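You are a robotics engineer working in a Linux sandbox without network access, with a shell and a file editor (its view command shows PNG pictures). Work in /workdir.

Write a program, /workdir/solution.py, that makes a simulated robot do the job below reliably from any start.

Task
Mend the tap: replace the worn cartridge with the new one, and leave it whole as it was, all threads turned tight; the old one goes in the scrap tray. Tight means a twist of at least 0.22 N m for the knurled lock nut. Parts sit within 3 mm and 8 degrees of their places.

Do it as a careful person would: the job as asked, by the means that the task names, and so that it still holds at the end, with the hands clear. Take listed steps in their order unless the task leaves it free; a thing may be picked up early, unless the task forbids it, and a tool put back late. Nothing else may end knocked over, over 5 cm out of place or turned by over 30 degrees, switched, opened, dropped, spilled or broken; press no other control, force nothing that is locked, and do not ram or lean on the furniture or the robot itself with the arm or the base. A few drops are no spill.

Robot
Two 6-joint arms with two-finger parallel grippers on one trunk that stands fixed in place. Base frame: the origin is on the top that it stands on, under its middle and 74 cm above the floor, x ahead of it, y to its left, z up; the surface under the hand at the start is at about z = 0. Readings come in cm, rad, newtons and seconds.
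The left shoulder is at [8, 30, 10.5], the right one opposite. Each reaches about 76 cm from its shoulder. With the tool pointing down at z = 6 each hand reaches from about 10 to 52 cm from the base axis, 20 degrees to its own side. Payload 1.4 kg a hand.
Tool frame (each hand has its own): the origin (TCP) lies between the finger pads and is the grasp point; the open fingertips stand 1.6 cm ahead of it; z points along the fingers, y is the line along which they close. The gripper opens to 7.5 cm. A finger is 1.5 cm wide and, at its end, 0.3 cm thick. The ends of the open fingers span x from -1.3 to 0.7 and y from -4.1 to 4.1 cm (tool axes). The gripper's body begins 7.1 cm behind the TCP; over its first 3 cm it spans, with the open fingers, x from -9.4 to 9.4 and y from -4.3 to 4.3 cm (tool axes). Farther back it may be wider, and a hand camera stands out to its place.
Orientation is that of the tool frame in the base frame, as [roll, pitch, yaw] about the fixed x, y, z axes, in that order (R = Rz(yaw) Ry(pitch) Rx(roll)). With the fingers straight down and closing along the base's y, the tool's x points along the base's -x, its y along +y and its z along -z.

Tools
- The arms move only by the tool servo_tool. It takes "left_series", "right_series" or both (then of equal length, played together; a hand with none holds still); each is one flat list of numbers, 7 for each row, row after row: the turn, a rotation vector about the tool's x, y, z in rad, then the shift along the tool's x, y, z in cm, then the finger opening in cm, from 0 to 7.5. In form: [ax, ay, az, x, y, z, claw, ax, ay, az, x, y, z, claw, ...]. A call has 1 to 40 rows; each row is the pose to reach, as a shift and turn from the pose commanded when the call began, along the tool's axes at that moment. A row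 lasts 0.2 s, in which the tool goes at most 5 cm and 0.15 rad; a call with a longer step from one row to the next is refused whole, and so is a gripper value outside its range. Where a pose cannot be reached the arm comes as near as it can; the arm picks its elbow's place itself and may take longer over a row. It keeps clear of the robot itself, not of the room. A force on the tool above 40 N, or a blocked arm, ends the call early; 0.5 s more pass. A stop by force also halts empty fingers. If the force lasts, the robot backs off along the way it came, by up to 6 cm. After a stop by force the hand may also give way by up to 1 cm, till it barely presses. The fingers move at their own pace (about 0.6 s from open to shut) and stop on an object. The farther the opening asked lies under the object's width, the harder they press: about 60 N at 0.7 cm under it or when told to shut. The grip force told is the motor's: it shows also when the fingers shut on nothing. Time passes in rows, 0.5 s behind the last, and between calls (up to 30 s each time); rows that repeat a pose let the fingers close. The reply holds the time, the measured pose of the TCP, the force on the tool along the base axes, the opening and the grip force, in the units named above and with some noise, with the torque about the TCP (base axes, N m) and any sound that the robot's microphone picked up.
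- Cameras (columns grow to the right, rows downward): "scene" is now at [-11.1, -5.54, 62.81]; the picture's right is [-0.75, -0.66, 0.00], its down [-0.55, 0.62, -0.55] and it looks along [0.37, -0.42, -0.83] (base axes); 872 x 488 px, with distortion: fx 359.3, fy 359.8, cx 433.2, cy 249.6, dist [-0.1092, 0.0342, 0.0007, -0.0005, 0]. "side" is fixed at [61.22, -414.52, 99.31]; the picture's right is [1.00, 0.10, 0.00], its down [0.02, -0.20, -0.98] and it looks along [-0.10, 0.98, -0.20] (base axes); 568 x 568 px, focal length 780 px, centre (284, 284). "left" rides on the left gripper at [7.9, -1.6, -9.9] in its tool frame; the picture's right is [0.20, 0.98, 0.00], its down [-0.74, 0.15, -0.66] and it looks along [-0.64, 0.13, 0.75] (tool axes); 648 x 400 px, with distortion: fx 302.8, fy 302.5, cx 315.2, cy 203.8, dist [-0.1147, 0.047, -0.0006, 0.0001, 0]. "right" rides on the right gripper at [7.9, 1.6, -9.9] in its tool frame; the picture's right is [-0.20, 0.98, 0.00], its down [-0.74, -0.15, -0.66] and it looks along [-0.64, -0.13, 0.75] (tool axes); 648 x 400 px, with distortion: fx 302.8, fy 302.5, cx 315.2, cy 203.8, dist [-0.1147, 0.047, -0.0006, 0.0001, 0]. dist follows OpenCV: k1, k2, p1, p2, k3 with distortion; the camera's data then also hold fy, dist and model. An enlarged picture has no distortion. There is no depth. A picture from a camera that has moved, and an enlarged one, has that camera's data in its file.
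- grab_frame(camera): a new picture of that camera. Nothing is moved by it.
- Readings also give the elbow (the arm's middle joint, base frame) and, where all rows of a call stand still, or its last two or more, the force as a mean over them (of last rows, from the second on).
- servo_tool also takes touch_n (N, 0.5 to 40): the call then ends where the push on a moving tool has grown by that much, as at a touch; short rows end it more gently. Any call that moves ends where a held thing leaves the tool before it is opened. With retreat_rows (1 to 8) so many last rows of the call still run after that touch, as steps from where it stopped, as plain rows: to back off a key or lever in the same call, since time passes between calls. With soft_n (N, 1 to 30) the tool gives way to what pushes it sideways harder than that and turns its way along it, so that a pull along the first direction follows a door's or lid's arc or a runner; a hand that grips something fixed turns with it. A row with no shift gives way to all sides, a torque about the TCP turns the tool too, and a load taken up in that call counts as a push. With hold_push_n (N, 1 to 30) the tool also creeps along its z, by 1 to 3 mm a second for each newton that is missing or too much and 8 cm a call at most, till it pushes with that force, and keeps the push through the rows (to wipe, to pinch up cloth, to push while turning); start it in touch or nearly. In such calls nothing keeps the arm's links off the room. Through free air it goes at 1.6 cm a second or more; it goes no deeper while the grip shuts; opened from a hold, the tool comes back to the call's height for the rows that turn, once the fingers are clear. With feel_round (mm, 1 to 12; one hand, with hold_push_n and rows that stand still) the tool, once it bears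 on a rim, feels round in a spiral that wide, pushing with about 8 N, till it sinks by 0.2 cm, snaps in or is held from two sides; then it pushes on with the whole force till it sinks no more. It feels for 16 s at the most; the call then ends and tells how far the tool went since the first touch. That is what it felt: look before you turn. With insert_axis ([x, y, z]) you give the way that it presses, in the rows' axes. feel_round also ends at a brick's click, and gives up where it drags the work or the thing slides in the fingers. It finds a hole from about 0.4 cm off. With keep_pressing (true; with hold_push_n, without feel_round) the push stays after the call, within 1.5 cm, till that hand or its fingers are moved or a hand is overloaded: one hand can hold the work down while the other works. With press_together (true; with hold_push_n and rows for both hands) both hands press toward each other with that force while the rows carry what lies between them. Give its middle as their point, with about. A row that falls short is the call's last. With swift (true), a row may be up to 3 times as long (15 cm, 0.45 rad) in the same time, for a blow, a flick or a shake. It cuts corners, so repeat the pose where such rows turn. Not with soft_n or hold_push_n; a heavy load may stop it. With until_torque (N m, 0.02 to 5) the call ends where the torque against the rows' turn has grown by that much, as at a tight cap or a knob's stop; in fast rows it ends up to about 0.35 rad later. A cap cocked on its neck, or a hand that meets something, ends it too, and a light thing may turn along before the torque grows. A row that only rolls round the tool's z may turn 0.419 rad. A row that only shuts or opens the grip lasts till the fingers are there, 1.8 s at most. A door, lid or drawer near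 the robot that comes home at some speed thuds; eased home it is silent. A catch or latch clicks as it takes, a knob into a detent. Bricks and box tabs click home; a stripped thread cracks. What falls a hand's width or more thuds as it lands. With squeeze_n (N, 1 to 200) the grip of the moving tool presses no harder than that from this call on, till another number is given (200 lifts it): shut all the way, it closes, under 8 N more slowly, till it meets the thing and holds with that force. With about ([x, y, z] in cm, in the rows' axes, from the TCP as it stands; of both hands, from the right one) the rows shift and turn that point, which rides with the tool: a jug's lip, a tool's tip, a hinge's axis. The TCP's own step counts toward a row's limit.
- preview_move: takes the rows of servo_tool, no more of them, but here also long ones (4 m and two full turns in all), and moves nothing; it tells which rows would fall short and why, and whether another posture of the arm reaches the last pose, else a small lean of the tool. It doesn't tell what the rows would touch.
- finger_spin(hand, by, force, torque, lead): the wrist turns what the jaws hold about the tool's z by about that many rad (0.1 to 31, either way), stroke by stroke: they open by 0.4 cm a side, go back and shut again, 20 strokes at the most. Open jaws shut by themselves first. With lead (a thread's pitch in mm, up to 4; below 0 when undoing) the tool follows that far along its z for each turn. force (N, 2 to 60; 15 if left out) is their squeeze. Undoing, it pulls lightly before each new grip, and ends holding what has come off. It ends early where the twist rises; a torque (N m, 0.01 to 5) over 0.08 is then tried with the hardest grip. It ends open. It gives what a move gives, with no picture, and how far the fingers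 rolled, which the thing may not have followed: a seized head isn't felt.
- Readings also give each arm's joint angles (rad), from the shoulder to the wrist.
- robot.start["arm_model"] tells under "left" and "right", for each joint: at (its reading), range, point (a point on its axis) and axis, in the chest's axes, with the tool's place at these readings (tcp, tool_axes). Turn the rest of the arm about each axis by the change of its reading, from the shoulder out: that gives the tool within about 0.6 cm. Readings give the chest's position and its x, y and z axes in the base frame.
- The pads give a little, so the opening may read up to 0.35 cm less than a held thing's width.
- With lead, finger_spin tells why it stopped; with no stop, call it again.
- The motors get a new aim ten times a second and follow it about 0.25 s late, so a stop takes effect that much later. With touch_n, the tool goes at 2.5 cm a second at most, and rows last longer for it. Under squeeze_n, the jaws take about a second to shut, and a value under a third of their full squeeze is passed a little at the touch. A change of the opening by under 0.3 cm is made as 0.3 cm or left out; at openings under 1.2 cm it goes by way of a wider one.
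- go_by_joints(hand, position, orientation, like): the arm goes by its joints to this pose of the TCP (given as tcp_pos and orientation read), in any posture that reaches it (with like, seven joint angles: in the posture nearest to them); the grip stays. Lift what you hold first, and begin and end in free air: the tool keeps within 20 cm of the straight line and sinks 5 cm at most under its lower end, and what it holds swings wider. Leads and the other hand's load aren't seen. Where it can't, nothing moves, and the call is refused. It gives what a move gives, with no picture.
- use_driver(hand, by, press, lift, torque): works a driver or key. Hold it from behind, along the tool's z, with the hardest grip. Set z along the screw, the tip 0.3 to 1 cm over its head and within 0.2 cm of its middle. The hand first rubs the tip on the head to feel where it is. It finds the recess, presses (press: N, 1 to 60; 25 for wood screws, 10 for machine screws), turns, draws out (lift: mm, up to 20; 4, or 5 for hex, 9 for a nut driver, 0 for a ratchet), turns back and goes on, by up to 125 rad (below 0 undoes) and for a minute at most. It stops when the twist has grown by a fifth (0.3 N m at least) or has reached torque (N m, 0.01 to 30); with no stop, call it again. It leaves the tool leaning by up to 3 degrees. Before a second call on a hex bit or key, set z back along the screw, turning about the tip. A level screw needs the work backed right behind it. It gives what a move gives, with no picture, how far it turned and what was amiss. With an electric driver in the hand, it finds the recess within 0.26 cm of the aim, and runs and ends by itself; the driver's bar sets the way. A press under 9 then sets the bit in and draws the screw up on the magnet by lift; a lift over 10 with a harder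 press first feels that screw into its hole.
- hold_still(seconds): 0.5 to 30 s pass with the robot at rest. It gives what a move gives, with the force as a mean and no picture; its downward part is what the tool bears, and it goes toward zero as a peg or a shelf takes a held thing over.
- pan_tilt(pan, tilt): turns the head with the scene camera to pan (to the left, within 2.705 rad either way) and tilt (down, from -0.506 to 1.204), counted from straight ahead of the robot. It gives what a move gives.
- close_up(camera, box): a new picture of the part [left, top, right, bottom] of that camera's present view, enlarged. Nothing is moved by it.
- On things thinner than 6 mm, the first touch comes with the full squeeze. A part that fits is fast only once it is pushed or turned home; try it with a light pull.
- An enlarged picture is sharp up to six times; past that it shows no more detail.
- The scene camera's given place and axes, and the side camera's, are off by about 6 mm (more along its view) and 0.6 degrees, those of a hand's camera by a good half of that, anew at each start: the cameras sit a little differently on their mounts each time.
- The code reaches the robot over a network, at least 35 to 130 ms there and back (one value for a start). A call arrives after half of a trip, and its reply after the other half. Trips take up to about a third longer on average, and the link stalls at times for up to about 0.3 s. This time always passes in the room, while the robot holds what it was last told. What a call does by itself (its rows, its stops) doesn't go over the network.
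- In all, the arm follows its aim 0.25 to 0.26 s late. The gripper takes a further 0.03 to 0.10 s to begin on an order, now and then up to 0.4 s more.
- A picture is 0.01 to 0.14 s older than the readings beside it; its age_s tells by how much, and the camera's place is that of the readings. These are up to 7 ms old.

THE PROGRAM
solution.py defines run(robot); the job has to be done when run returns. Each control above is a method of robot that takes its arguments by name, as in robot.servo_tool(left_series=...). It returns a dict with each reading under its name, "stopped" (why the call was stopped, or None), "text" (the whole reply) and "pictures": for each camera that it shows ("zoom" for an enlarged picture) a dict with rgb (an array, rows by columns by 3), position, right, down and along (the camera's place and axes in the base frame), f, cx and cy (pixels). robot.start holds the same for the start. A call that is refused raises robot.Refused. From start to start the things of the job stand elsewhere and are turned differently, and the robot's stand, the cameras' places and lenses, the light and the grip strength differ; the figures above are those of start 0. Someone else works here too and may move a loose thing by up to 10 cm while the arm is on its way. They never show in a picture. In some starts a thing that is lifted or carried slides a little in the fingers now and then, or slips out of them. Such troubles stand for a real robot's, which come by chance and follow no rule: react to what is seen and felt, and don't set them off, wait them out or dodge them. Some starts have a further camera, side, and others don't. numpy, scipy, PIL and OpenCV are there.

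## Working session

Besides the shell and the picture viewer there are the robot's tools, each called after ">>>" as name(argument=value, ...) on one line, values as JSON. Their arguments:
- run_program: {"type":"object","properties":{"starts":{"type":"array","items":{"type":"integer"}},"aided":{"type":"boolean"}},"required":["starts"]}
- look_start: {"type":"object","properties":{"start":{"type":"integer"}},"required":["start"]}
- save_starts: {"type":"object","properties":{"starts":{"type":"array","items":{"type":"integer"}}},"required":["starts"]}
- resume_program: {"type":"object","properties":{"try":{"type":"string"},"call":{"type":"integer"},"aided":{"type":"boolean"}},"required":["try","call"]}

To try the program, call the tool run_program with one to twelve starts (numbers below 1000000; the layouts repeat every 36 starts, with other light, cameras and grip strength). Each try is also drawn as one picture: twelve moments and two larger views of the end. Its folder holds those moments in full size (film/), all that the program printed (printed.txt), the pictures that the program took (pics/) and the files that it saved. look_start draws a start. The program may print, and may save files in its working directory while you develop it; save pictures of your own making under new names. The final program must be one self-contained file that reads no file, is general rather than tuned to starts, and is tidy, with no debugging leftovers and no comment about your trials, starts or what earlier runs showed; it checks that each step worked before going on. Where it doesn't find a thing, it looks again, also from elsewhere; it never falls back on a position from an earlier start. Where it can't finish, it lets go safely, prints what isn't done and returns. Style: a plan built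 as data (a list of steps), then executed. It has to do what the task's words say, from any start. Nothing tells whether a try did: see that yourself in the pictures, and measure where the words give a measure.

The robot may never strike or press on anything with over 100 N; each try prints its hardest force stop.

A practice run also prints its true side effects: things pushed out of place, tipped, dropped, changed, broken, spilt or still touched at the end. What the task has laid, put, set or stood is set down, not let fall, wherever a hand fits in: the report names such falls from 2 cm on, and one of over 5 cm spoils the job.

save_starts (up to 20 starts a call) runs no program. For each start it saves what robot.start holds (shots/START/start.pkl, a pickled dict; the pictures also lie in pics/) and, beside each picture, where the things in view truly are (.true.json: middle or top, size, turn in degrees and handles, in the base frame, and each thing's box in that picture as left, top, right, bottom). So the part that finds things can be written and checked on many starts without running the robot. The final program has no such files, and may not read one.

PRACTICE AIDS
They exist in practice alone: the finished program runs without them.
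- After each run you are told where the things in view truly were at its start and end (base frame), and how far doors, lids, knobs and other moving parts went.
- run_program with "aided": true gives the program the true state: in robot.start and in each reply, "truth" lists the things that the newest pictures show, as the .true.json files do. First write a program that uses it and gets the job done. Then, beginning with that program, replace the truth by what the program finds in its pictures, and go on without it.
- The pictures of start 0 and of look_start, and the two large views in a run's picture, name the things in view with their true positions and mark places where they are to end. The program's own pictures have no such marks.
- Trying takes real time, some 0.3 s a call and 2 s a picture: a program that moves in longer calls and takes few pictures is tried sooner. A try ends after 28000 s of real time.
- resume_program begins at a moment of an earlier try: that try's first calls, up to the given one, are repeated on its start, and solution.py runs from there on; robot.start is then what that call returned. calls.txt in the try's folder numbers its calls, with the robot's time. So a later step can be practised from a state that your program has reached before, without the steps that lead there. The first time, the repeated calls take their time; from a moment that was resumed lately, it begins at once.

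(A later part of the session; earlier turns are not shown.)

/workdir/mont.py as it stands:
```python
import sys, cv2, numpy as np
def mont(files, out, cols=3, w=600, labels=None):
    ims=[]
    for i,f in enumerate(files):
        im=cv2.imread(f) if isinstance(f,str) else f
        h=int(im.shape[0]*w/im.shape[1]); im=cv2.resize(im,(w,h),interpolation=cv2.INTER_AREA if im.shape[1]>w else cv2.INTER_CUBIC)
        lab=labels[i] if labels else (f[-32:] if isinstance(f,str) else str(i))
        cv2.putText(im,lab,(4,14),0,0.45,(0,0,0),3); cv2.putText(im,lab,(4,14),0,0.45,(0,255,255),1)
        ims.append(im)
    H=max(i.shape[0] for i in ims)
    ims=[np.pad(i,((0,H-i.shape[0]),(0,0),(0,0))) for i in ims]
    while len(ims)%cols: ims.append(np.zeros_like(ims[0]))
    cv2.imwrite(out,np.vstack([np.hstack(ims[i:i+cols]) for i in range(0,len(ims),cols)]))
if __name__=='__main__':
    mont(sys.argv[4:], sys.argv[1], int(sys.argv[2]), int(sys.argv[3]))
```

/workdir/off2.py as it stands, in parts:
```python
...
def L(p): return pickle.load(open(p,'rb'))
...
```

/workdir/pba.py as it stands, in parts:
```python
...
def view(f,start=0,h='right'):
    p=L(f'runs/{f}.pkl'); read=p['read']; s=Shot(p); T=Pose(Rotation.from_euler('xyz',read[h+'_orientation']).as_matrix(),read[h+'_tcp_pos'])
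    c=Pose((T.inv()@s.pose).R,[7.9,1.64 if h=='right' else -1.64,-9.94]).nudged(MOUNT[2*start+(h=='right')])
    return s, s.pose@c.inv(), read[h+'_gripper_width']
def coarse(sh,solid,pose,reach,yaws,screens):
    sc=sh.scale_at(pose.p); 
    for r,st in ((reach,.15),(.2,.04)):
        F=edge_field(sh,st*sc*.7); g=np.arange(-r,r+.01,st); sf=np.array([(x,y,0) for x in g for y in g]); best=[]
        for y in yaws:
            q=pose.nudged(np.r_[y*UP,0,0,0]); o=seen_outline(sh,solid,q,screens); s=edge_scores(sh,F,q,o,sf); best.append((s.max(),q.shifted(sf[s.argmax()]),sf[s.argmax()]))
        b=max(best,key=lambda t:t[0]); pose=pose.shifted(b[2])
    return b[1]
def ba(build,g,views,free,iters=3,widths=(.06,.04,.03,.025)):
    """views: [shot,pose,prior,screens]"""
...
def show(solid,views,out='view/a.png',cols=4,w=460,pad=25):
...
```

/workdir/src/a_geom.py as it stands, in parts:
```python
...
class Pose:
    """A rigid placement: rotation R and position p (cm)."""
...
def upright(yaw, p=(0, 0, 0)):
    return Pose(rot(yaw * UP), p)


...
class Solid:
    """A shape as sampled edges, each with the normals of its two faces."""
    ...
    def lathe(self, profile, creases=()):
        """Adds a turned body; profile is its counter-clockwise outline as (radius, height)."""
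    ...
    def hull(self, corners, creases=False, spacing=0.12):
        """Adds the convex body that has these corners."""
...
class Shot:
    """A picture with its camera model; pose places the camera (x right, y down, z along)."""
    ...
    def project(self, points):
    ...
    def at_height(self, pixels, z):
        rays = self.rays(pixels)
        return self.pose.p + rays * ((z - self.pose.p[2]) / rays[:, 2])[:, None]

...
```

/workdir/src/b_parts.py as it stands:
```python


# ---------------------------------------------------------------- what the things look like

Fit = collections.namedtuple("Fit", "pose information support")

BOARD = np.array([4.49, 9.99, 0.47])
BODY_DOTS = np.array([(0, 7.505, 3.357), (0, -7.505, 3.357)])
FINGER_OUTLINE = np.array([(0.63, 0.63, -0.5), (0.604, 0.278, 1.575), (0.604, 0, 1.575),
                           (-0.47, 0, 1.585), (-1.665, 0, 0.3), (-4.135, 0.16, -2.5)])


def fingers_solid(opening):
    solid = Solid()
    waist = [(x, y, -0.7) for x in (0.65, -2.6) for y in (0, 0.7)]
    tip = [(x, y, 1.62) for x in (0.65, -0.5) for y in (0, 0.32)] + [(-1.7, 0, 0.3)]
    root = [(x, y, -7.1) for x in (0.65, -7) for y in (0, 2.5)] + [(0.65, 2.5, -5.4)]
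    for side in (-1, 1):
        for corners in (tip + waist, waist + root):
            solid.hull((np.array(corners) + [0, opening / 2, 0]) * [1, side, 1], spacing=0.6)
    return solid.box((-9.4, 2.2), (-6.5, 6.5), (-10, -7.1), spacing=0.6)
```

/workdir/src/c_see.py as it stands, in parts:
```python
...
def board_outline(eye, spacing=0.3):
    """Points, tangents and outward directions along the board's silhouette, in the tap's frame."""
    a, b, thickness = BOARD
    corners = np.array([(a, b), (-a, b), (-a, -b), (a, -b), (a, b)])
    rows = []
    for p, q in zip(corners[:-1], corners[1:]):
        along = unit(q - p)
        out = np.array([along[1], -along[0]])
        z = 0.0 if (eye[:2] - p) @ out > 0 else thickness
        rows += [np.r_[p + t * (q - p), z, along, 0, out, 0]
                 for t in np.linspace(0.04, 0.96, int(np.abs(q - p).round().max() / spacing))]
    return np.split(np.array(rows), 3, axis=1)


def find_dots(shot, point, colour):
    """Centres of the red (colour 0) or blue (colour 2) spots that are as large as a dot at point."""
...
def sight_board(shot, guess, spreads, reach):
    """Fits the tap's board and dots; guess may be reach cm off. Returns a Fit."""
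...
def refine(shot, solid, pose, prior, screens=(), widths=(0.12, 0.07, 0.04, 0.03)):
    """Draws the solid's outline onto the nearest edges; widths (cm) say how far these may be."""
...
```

View /workdir/view/a.png

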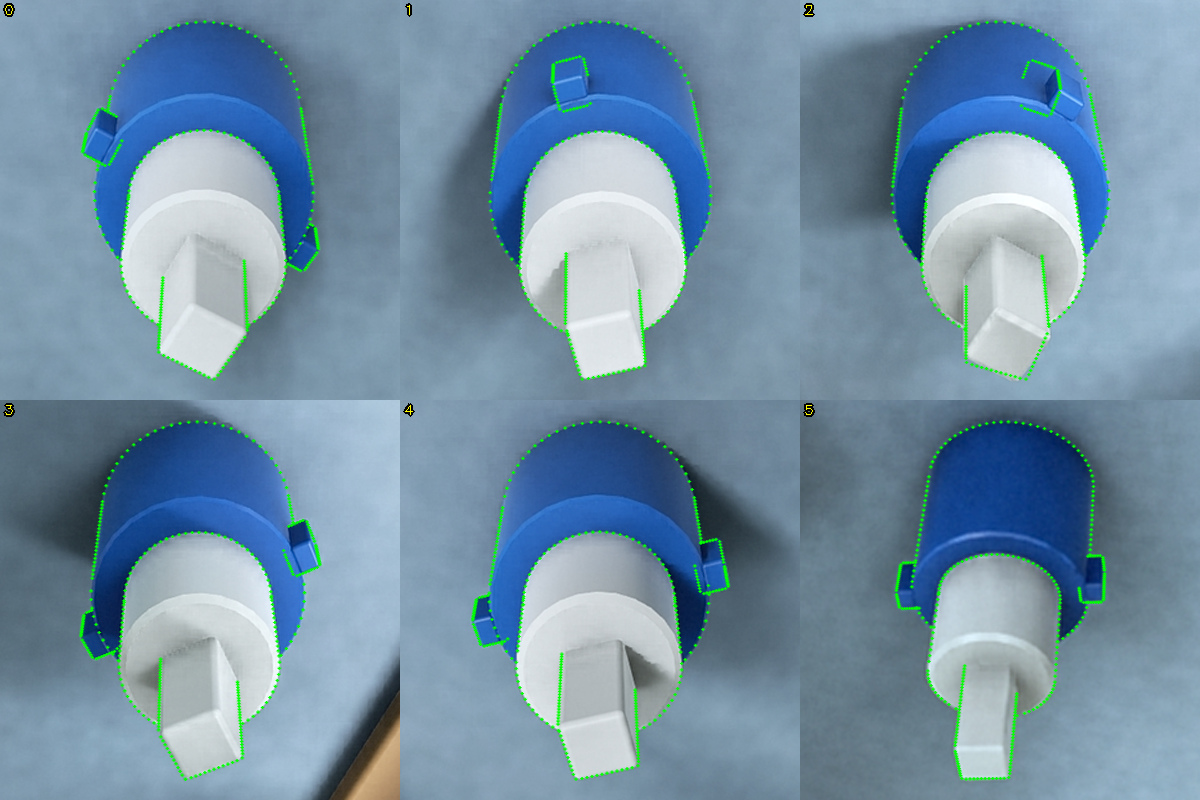

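```bash
cd /workdir
cat > t7.py <<'E'
from pba import *
def dome(r,h1,r2,top,ri): return Solid().lathe([(r-.15,0),(r,0),(r,h1),(r2,top),(ri,top),(ri,top-.25),(r-.15,h1-.1)],creases=(2,3,4))
def ring(r,ri,h,c): return Solid().lathe([(ri,0),(r-c,0),(r,c),(r,h-c),(r-c,h),(ri,h)])
def held(f,S,dz,start=0):
    sh,T,w=view(f,start); scr=[(T,fingers_solid(w))]; q=T@Pose(np.diag([-1.,1,-1]),(0,0,dz))
    pose=coarse(sh,S,q,.6,[0],scr); pr=(pose,T.R,[.05,.1,1,1,1,1]); return [sh,refine(sh,S,pose,pr,scr,widths=(.25,.2,.15,.1,.07)).pose,pr,scr]
def table(f,S,uv,hz):
    sh,T,w=view(f); scr=[(T,fingers_solid(w))]; p=sh.at_height(np.array(uv)*sh.size,hz)[0]; p[2]=0
    pose=coarse(sh,S,upright(0,p),1.,[0],scr); pr=(pose,np.eye(3),[.05,.05,1,2,2,1]); return [sh,refine(sh,S,pose,pr,scr,widths=(.25,.2,.15,.1,.07)).pose,pr,scr]
TV={s[2]:s[1] for s in L('view/tapviews.pkl')}
def ontap(f,full,S,z,start=0,h='right'):
    sh,T,w=view(f,start,h); scr=[(T,fingers_solid(w))]; s0=Shot(L(f'runs/{full}.pkl')); tap=sight_board(s0,TV[full],[.1]*3+[2]*3,.5).pose
    pose=tap@upright(0,(0,0,z)); pr=(pose,tap.R,[.002,.002,.1,.3,.3,.5]); return [sh,refine(sh,S,pose,pr,scr,widths=(.25,.2,.15,.1,.07)).pose,pr,scr],tap
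if __name__=='__main__':
    g=dict(r=2.8,h1=1.5,r2=1.55,top=3.3,ri=1.25); S=dome(**g)
    V=[held('007_start0/shot_d_z',S,2.0),table('007_start0/shot_dome2',S,(.5,.4),2),table('009_start0/shot_nut1',S,(1235/648-1,1055/400-2),2),table('009_start0/shot_c',S,(820/648-1,555/400-1),2)]
    for v in V[2:]: pass
    g=ba(dome,g,V,'h1 r2 top ri',widths=(.1,.08,.06,.04,.03,.03)); show(dome(**g),V,'view/d.png',w=400)
    g=dict(r=1.7,ri=1.27,h=.9,c=.05); S=ring(**g); v,tap=ontap('007_start0/shot_e_z','007_start0/shot_e',S,7.15)
    V=[held('007_start0/shot_g_z',S,1.7),table('007_start0/shot_ring2',S,(.5,.4),.5),table('009_start0/shot_i_z',S,(1-55/480,205/294),.5),v]
    g=ba(ring,g,V,'ri h c',widths=(.1,.08,.06,.04,.03,.03)); show(ring(**g),V,'view/r.png',w=400); print('ring at',(tap.inv()@v[1]).p)
    g=dict(r=2.45,ri=1.3,h=1.5,c=.08); S=ring(**g); o=[ontap('007_start0/shot_h_z','007_start0/shot_h',S,5.6)]+[ontap(f'011_start0/shot_seat{i}z',f'011_start0/shot_seat{i}',S,5.6) for i in (0,2)]
    V=[held('009_start0/shot_d_z',S,1.6)]+[a for a,b in o]
    g=ba(ring,g,V,'ri h c',widths=(.1,.08,.06,.04,.03,.03)); show(ring(**g),V,'view/n.png',w=400); print('nut at',[(t.inv()@v[1]).p for v,t in o])
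    mont(['view/d.png','view/r.png','view/n.png'],'view/a.png',1,1600)
E
sed -i 's#1235/648-1,#1235/648-1,#' t7.py; python3 t7.py
```

```text
{'r': 2.8, 'h1': 1.579, 'r2': 1.594, 'top': 3.282, 'ri': 1.282} 
sd [0.022 0.004 0.02  0.004] 
support [0.72 0.69 0.64 0.63]
{'r': 1.7, 'ri': 1.266, 'h': 0.719, 'c': -0.019} 
sd [0.01  0.045 0.1  ] 
support [0.96 0.75 0.86 0.62]
ring at [0.075 0.012 7.273]
{'r': 2.45, 'ri': 1.25, 'h': 1.386, 'c': 0.006} 
sd [0.005 0.027 0.018] 
support [0.8  0.81 0.76 0.86]
nut at [array([0.017, 0.013, 5.763]), array([0.011, 0.006, 6.185]), array([0.021, 0.044, 6.182])]
```

View /workdir/view/a.png

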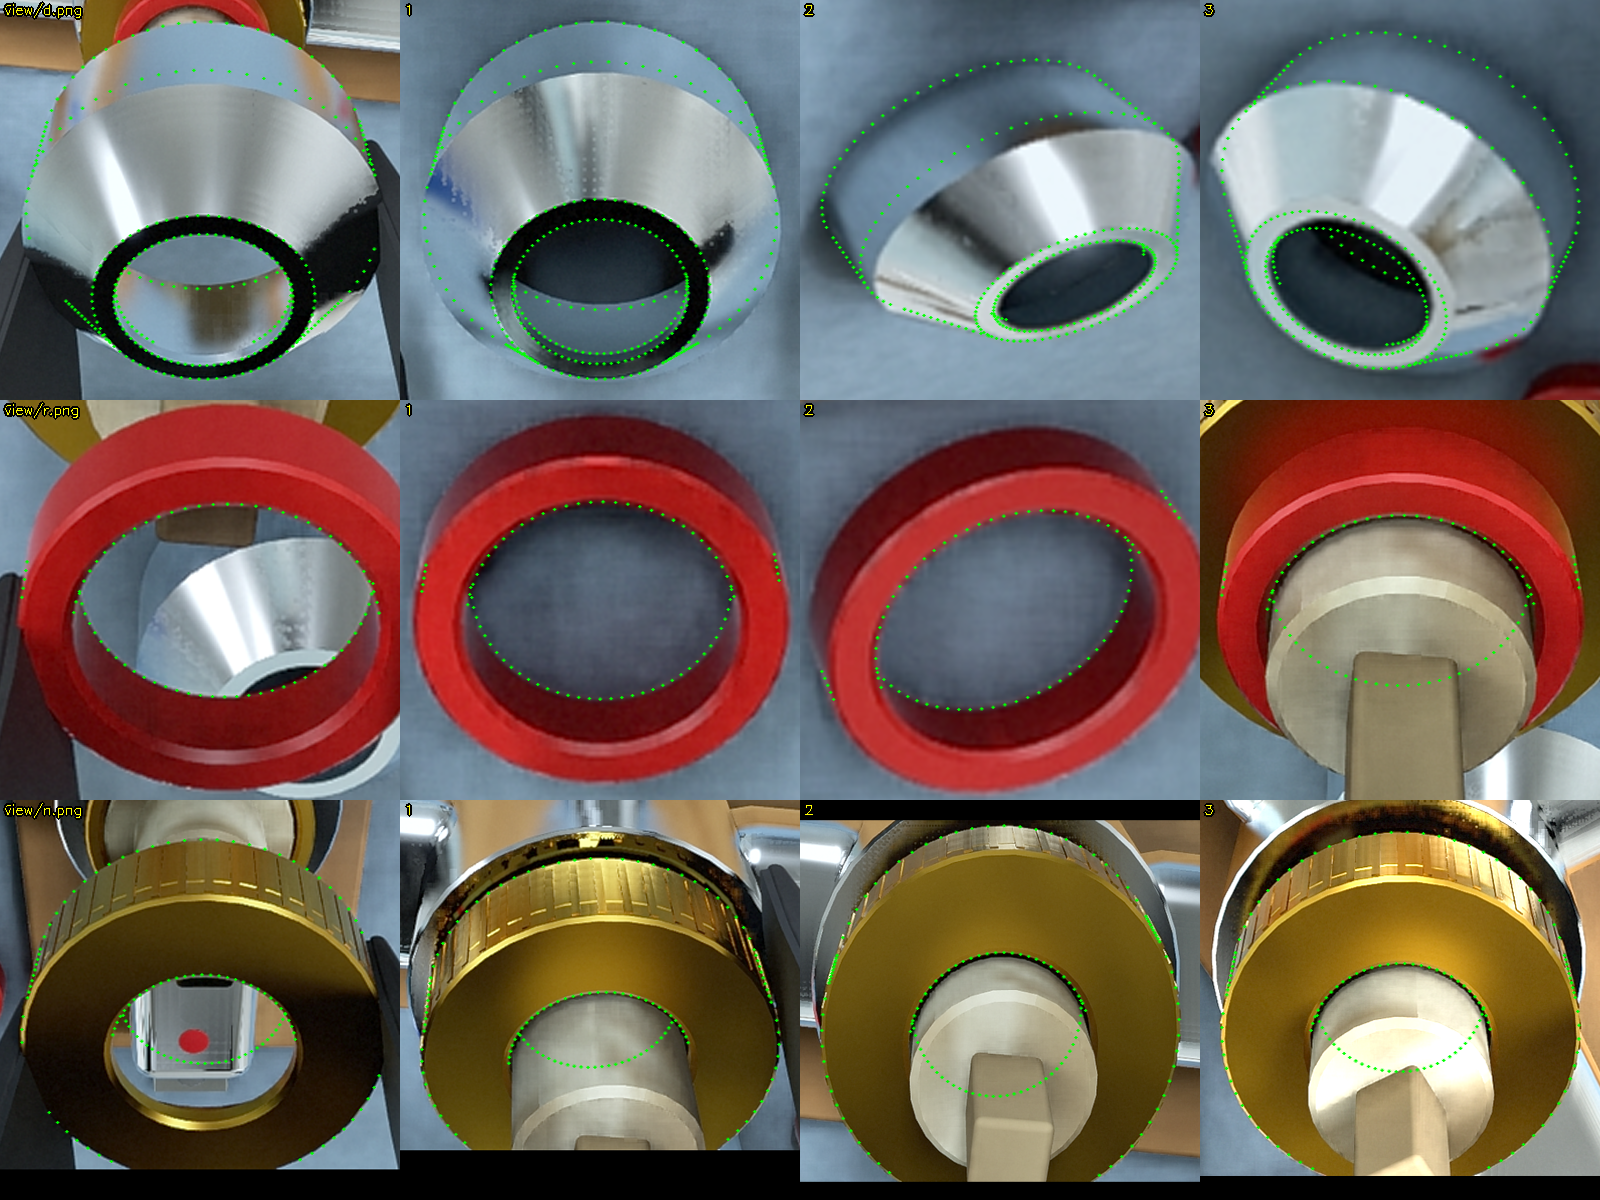

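```bash
cd /workdir; python3 - <<'E'
s=open('t7.py').read()
a=s.index('def dome'); b=s.index('def held')
s=s[:a]+'''def dome(r,h1,r2,top,ri,rb): return Solid().lathe([(rb,0),(r,0),(r,h1),(r2,top),(ri,top),(rb,h1-.1)],creases=(2,3,4))
def ring(r,ri,h,c): return Solid().lathe([(ri+c,0),(r-c,0),(r,c),(r,h-c),(r-c,h),(ri+c,h),(ri,h-c),(ri,c)])
def nut(r,ri,h,c,t,ci): return Solid().lathe([(2.1,0),(r-c,0),(r,c),(r,h-c),(r-c,h),(ri+ci,h),(ri,h-ci),(ri,h-t),(2.1,h-t)])
'''+s[b:]
s=s.replace("h1=1.5,r2=1.55,top=3.3,ri=1.25","h1=1.9,r2=1.6,top=3.3,ri=1.28,rb=2.55").replace("'h1 r2 top ri'","'h1 r2 top ri rb'").replace("h=.9,c=.05","h=.9,c=.08").replace("'ri h c',widths=(.1,.08,.06,.04,.03,.03)); show(ring(**g),V,'view/r","'ri h',widths=(.06,.04,.03,.03)); show(ring(**g),V,'view/r")
s=s.replace("g=dict(r=2.45,ri=1.3,h=1.5,c=.08); S=ring(**g)","g=dict(r=2.45,ri=1.25,h=1.5,c=.08,t=.3,ci=.06); S=nut(**g)").replace("g=ba(ring,g,V,'ri h c',widths=(.1,.08,.06,.04,.03,.03)); show(ring","g=ba(nut,g,V,'ri h t',widths=(.06,.04,.03,.03)); show(nut")
open('t7.py','w').write(s)
E
python3 t7.py; python3 -c "
import cv2; im=cv2.imread('/workdir/view/a.png'); cv2.imwrite('/workdir/view/a.png',cv2.resize(im,None,fx=.75,fy=.75,interpolation=cv2.INTER_AREA))"
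```

```text
{'r': 2.8, 'h1': 1.921, 'r2': 1.595, 'top': 3.236, 'ri': 1.275, 'rb': 2.51} 
sd [0.019 0.003 0.02  0.003 0.015] 
support [0.88 0.86 0.79 0.83]
{'r': 1.7, 'ri': 1.263, 'h': 0.935, 'c': 0.08} 
sd [0.006 0.016] 
support [0.96 0.89 0.88 0.65]
ring at [-0.007 -0.     7.276]
{'r': 2.45, 'ri': 1.255, 'h': 1.53, 'c': 0.08, 't': 0.332, 'ci': 0.06} 
sd [0.004 0.016 0.015] 
support [0.78 0.76 0.79 0.83]
nut at [array([0.016, 0.012, 5.697]), array([0.006, 0.004, 6.145]), array([0.019, 0.042, 6.12 ])]
```

View /workdir/view/a.png

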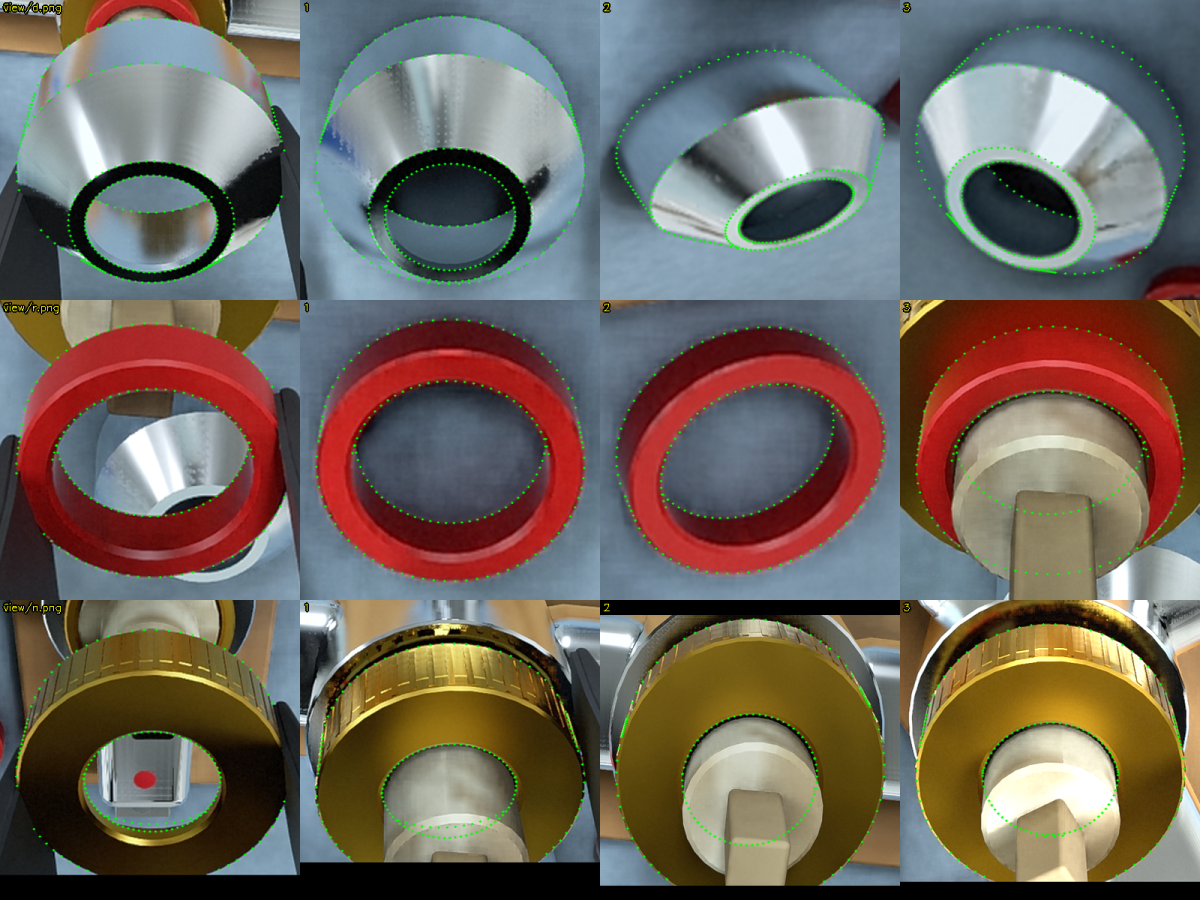

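```bash
cd /workdir
python3 - <<'E'
from off2 import *
f=[('005_start0','g'),('005_start0','i'),('005_start0','i_z'),('010_start1','a0'),('010_start1','a3'),('010_start1','a4')]
mont([L(f'runs/{r}/shot_{t}.pkl')['rgb'][:,:,::-1].copy() for r,t in f],'view/a.png',3,600,[r+t for r,t in f])
E
```

```text
(no output)
```

View /workdir/view/a.png

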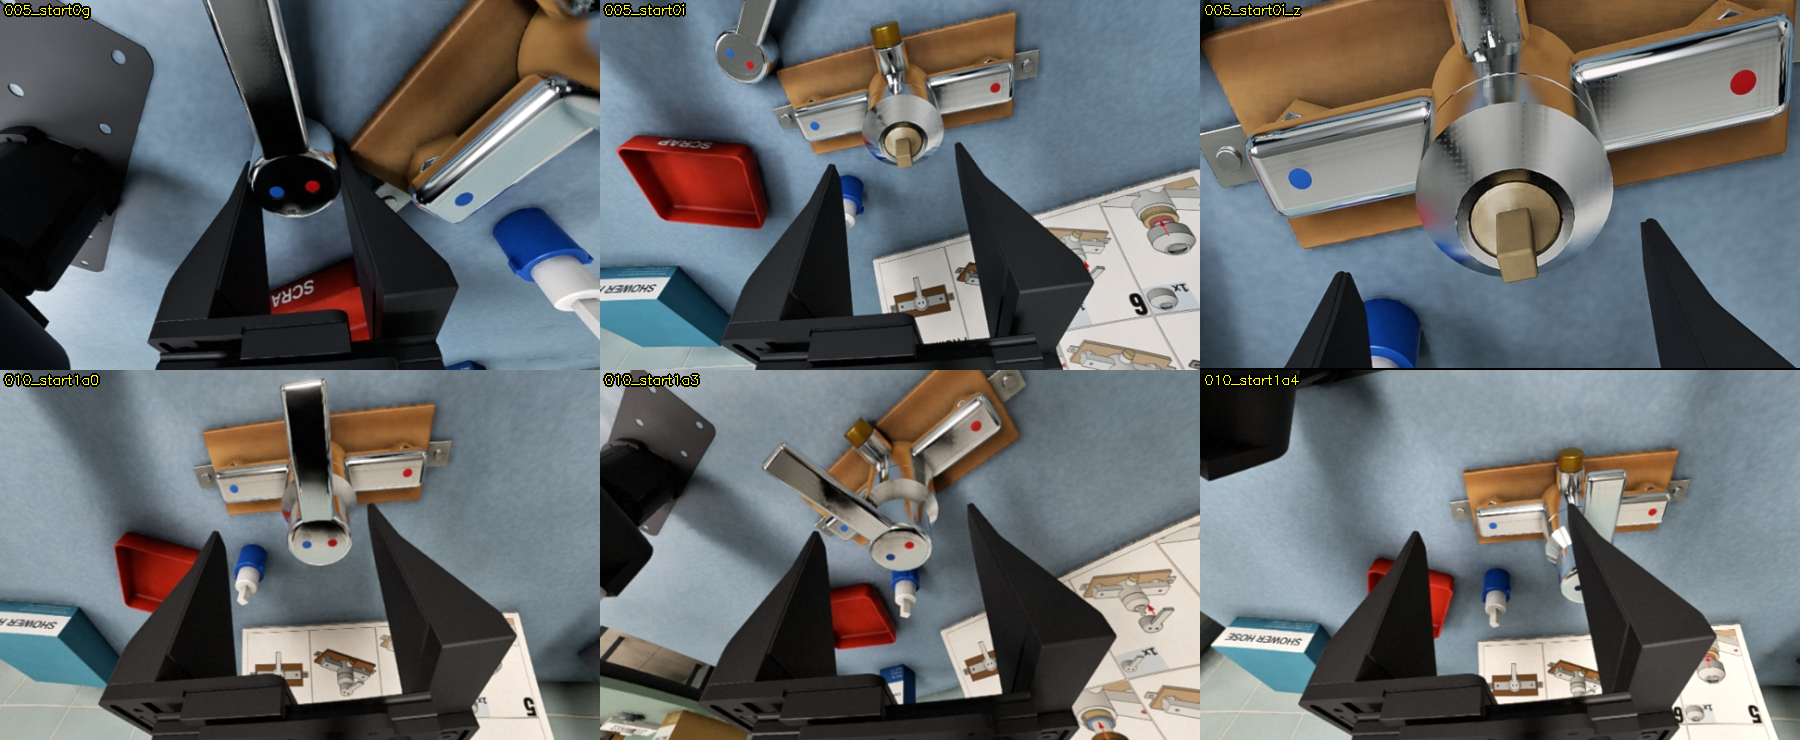

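```bash
cd /workdir; sed -i 's/^BOARD = .*/BOARD = np.array([4.49, 9.99, 0.2, 0.67])/; s/3.357/3.557/g' src/b_parts.py; sed -i 's/a, b, thickness = BOARD/a, b, low, high = BOARD/; s/z = 0.0 if (eye\[:2\] - p) @ out > 0 else thickness/z = low if (eye[:2] - p) @ out > 0 else high/' src/c_see.py
cat > t8.py <<'E'
from t7 import *
def lever(r,h,c,w,a0,a1,b0,b1,x1,e):
    S=Solid().lathe([(0,0),(r,0),(r,h-c),(r-c,h),(0,h)])
    return S.hull([(x,s*y,z) for s in(-1,1) for x,z0,z1 in((-1.2,a0,a1),(-x1,b0,b1)) for y,z in((w-e,z0),(w,z0+e),(w,z1-e),(w-e,z1))],spacing=.2)
g=dict(r=2.1,h=3.0,c=.2,w=1.0,a0=2.1,a1=2.9,b0=3.05,b1=3.85,x1=9.3,e=.15); S=lever(**g)
V=[];D=[]
for s,h,ks in ((1,'right',(0,3,5)),(7,'right',(0,3,6)),(18,'left',(0,3)),(12,'right',(0,5,6))):
    for k in ks:
        f=f'010_start{s}/shot_a{k}'; v,tap=ontap(f,f,S,9.3,s,h); p=tap@upright(0,(0,0,9.3)); v[1]=p; v[2]=(p,tap.R,[.001,.001,.002,.02,.02,.02]); V.append(v)
        sh=v[0]; P=np.array([(0,.8,3),(0,-.8,3)])
        for j,c in enumerate((0,2)):
            d=find_dots(sh,p@P[j],c); e=np.linalg.norm(d-sh.project(p@P[j]),axis=1)
            if len(e) and e.min()<8: D.append((sh,p,j,d[e.argmin()]))
r=least_squares(lambda x:np.concatenate([sh.project(p@np.array([x[0],x[1]*(1-2*j),x[2]]))-d for sh,p,j,d in D]),[0,.8,3]); print('dots',r.x,len(D),r.fun.std())
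g=ba(lever,g,V,'h c w a0 a1 b0 b1 x1',widths=(.2,.15,.1,.08,.06,.05,.05)); S=lever(**g)
W=[held('005_start0/shot_e_z',S,2.3),held('005_start0/shot_g',S,2.3)]
show(S,V[:6]+W,w=400)
E
python3 t8.py
```

```text
dots [-0.002  0.8    2.864] 21 0.2346725697437152
{'r': 2.1, 'h': 2.882, 'c': 0.325, 'w': 0.943, 'a0': 1.986, 'a1': 2.663, 'b0': 3.1, 'b1': 3.815, 'x1': 9.136, 'e': 0.15} 
sd [0.07  0.07  0.004 0.028 0.021 0.028 0.024 0.009] 
support [0.58 0.72 0.72 0.64 0.74 0.71 0.62 0.7  0.77 0.75 0.71]
```

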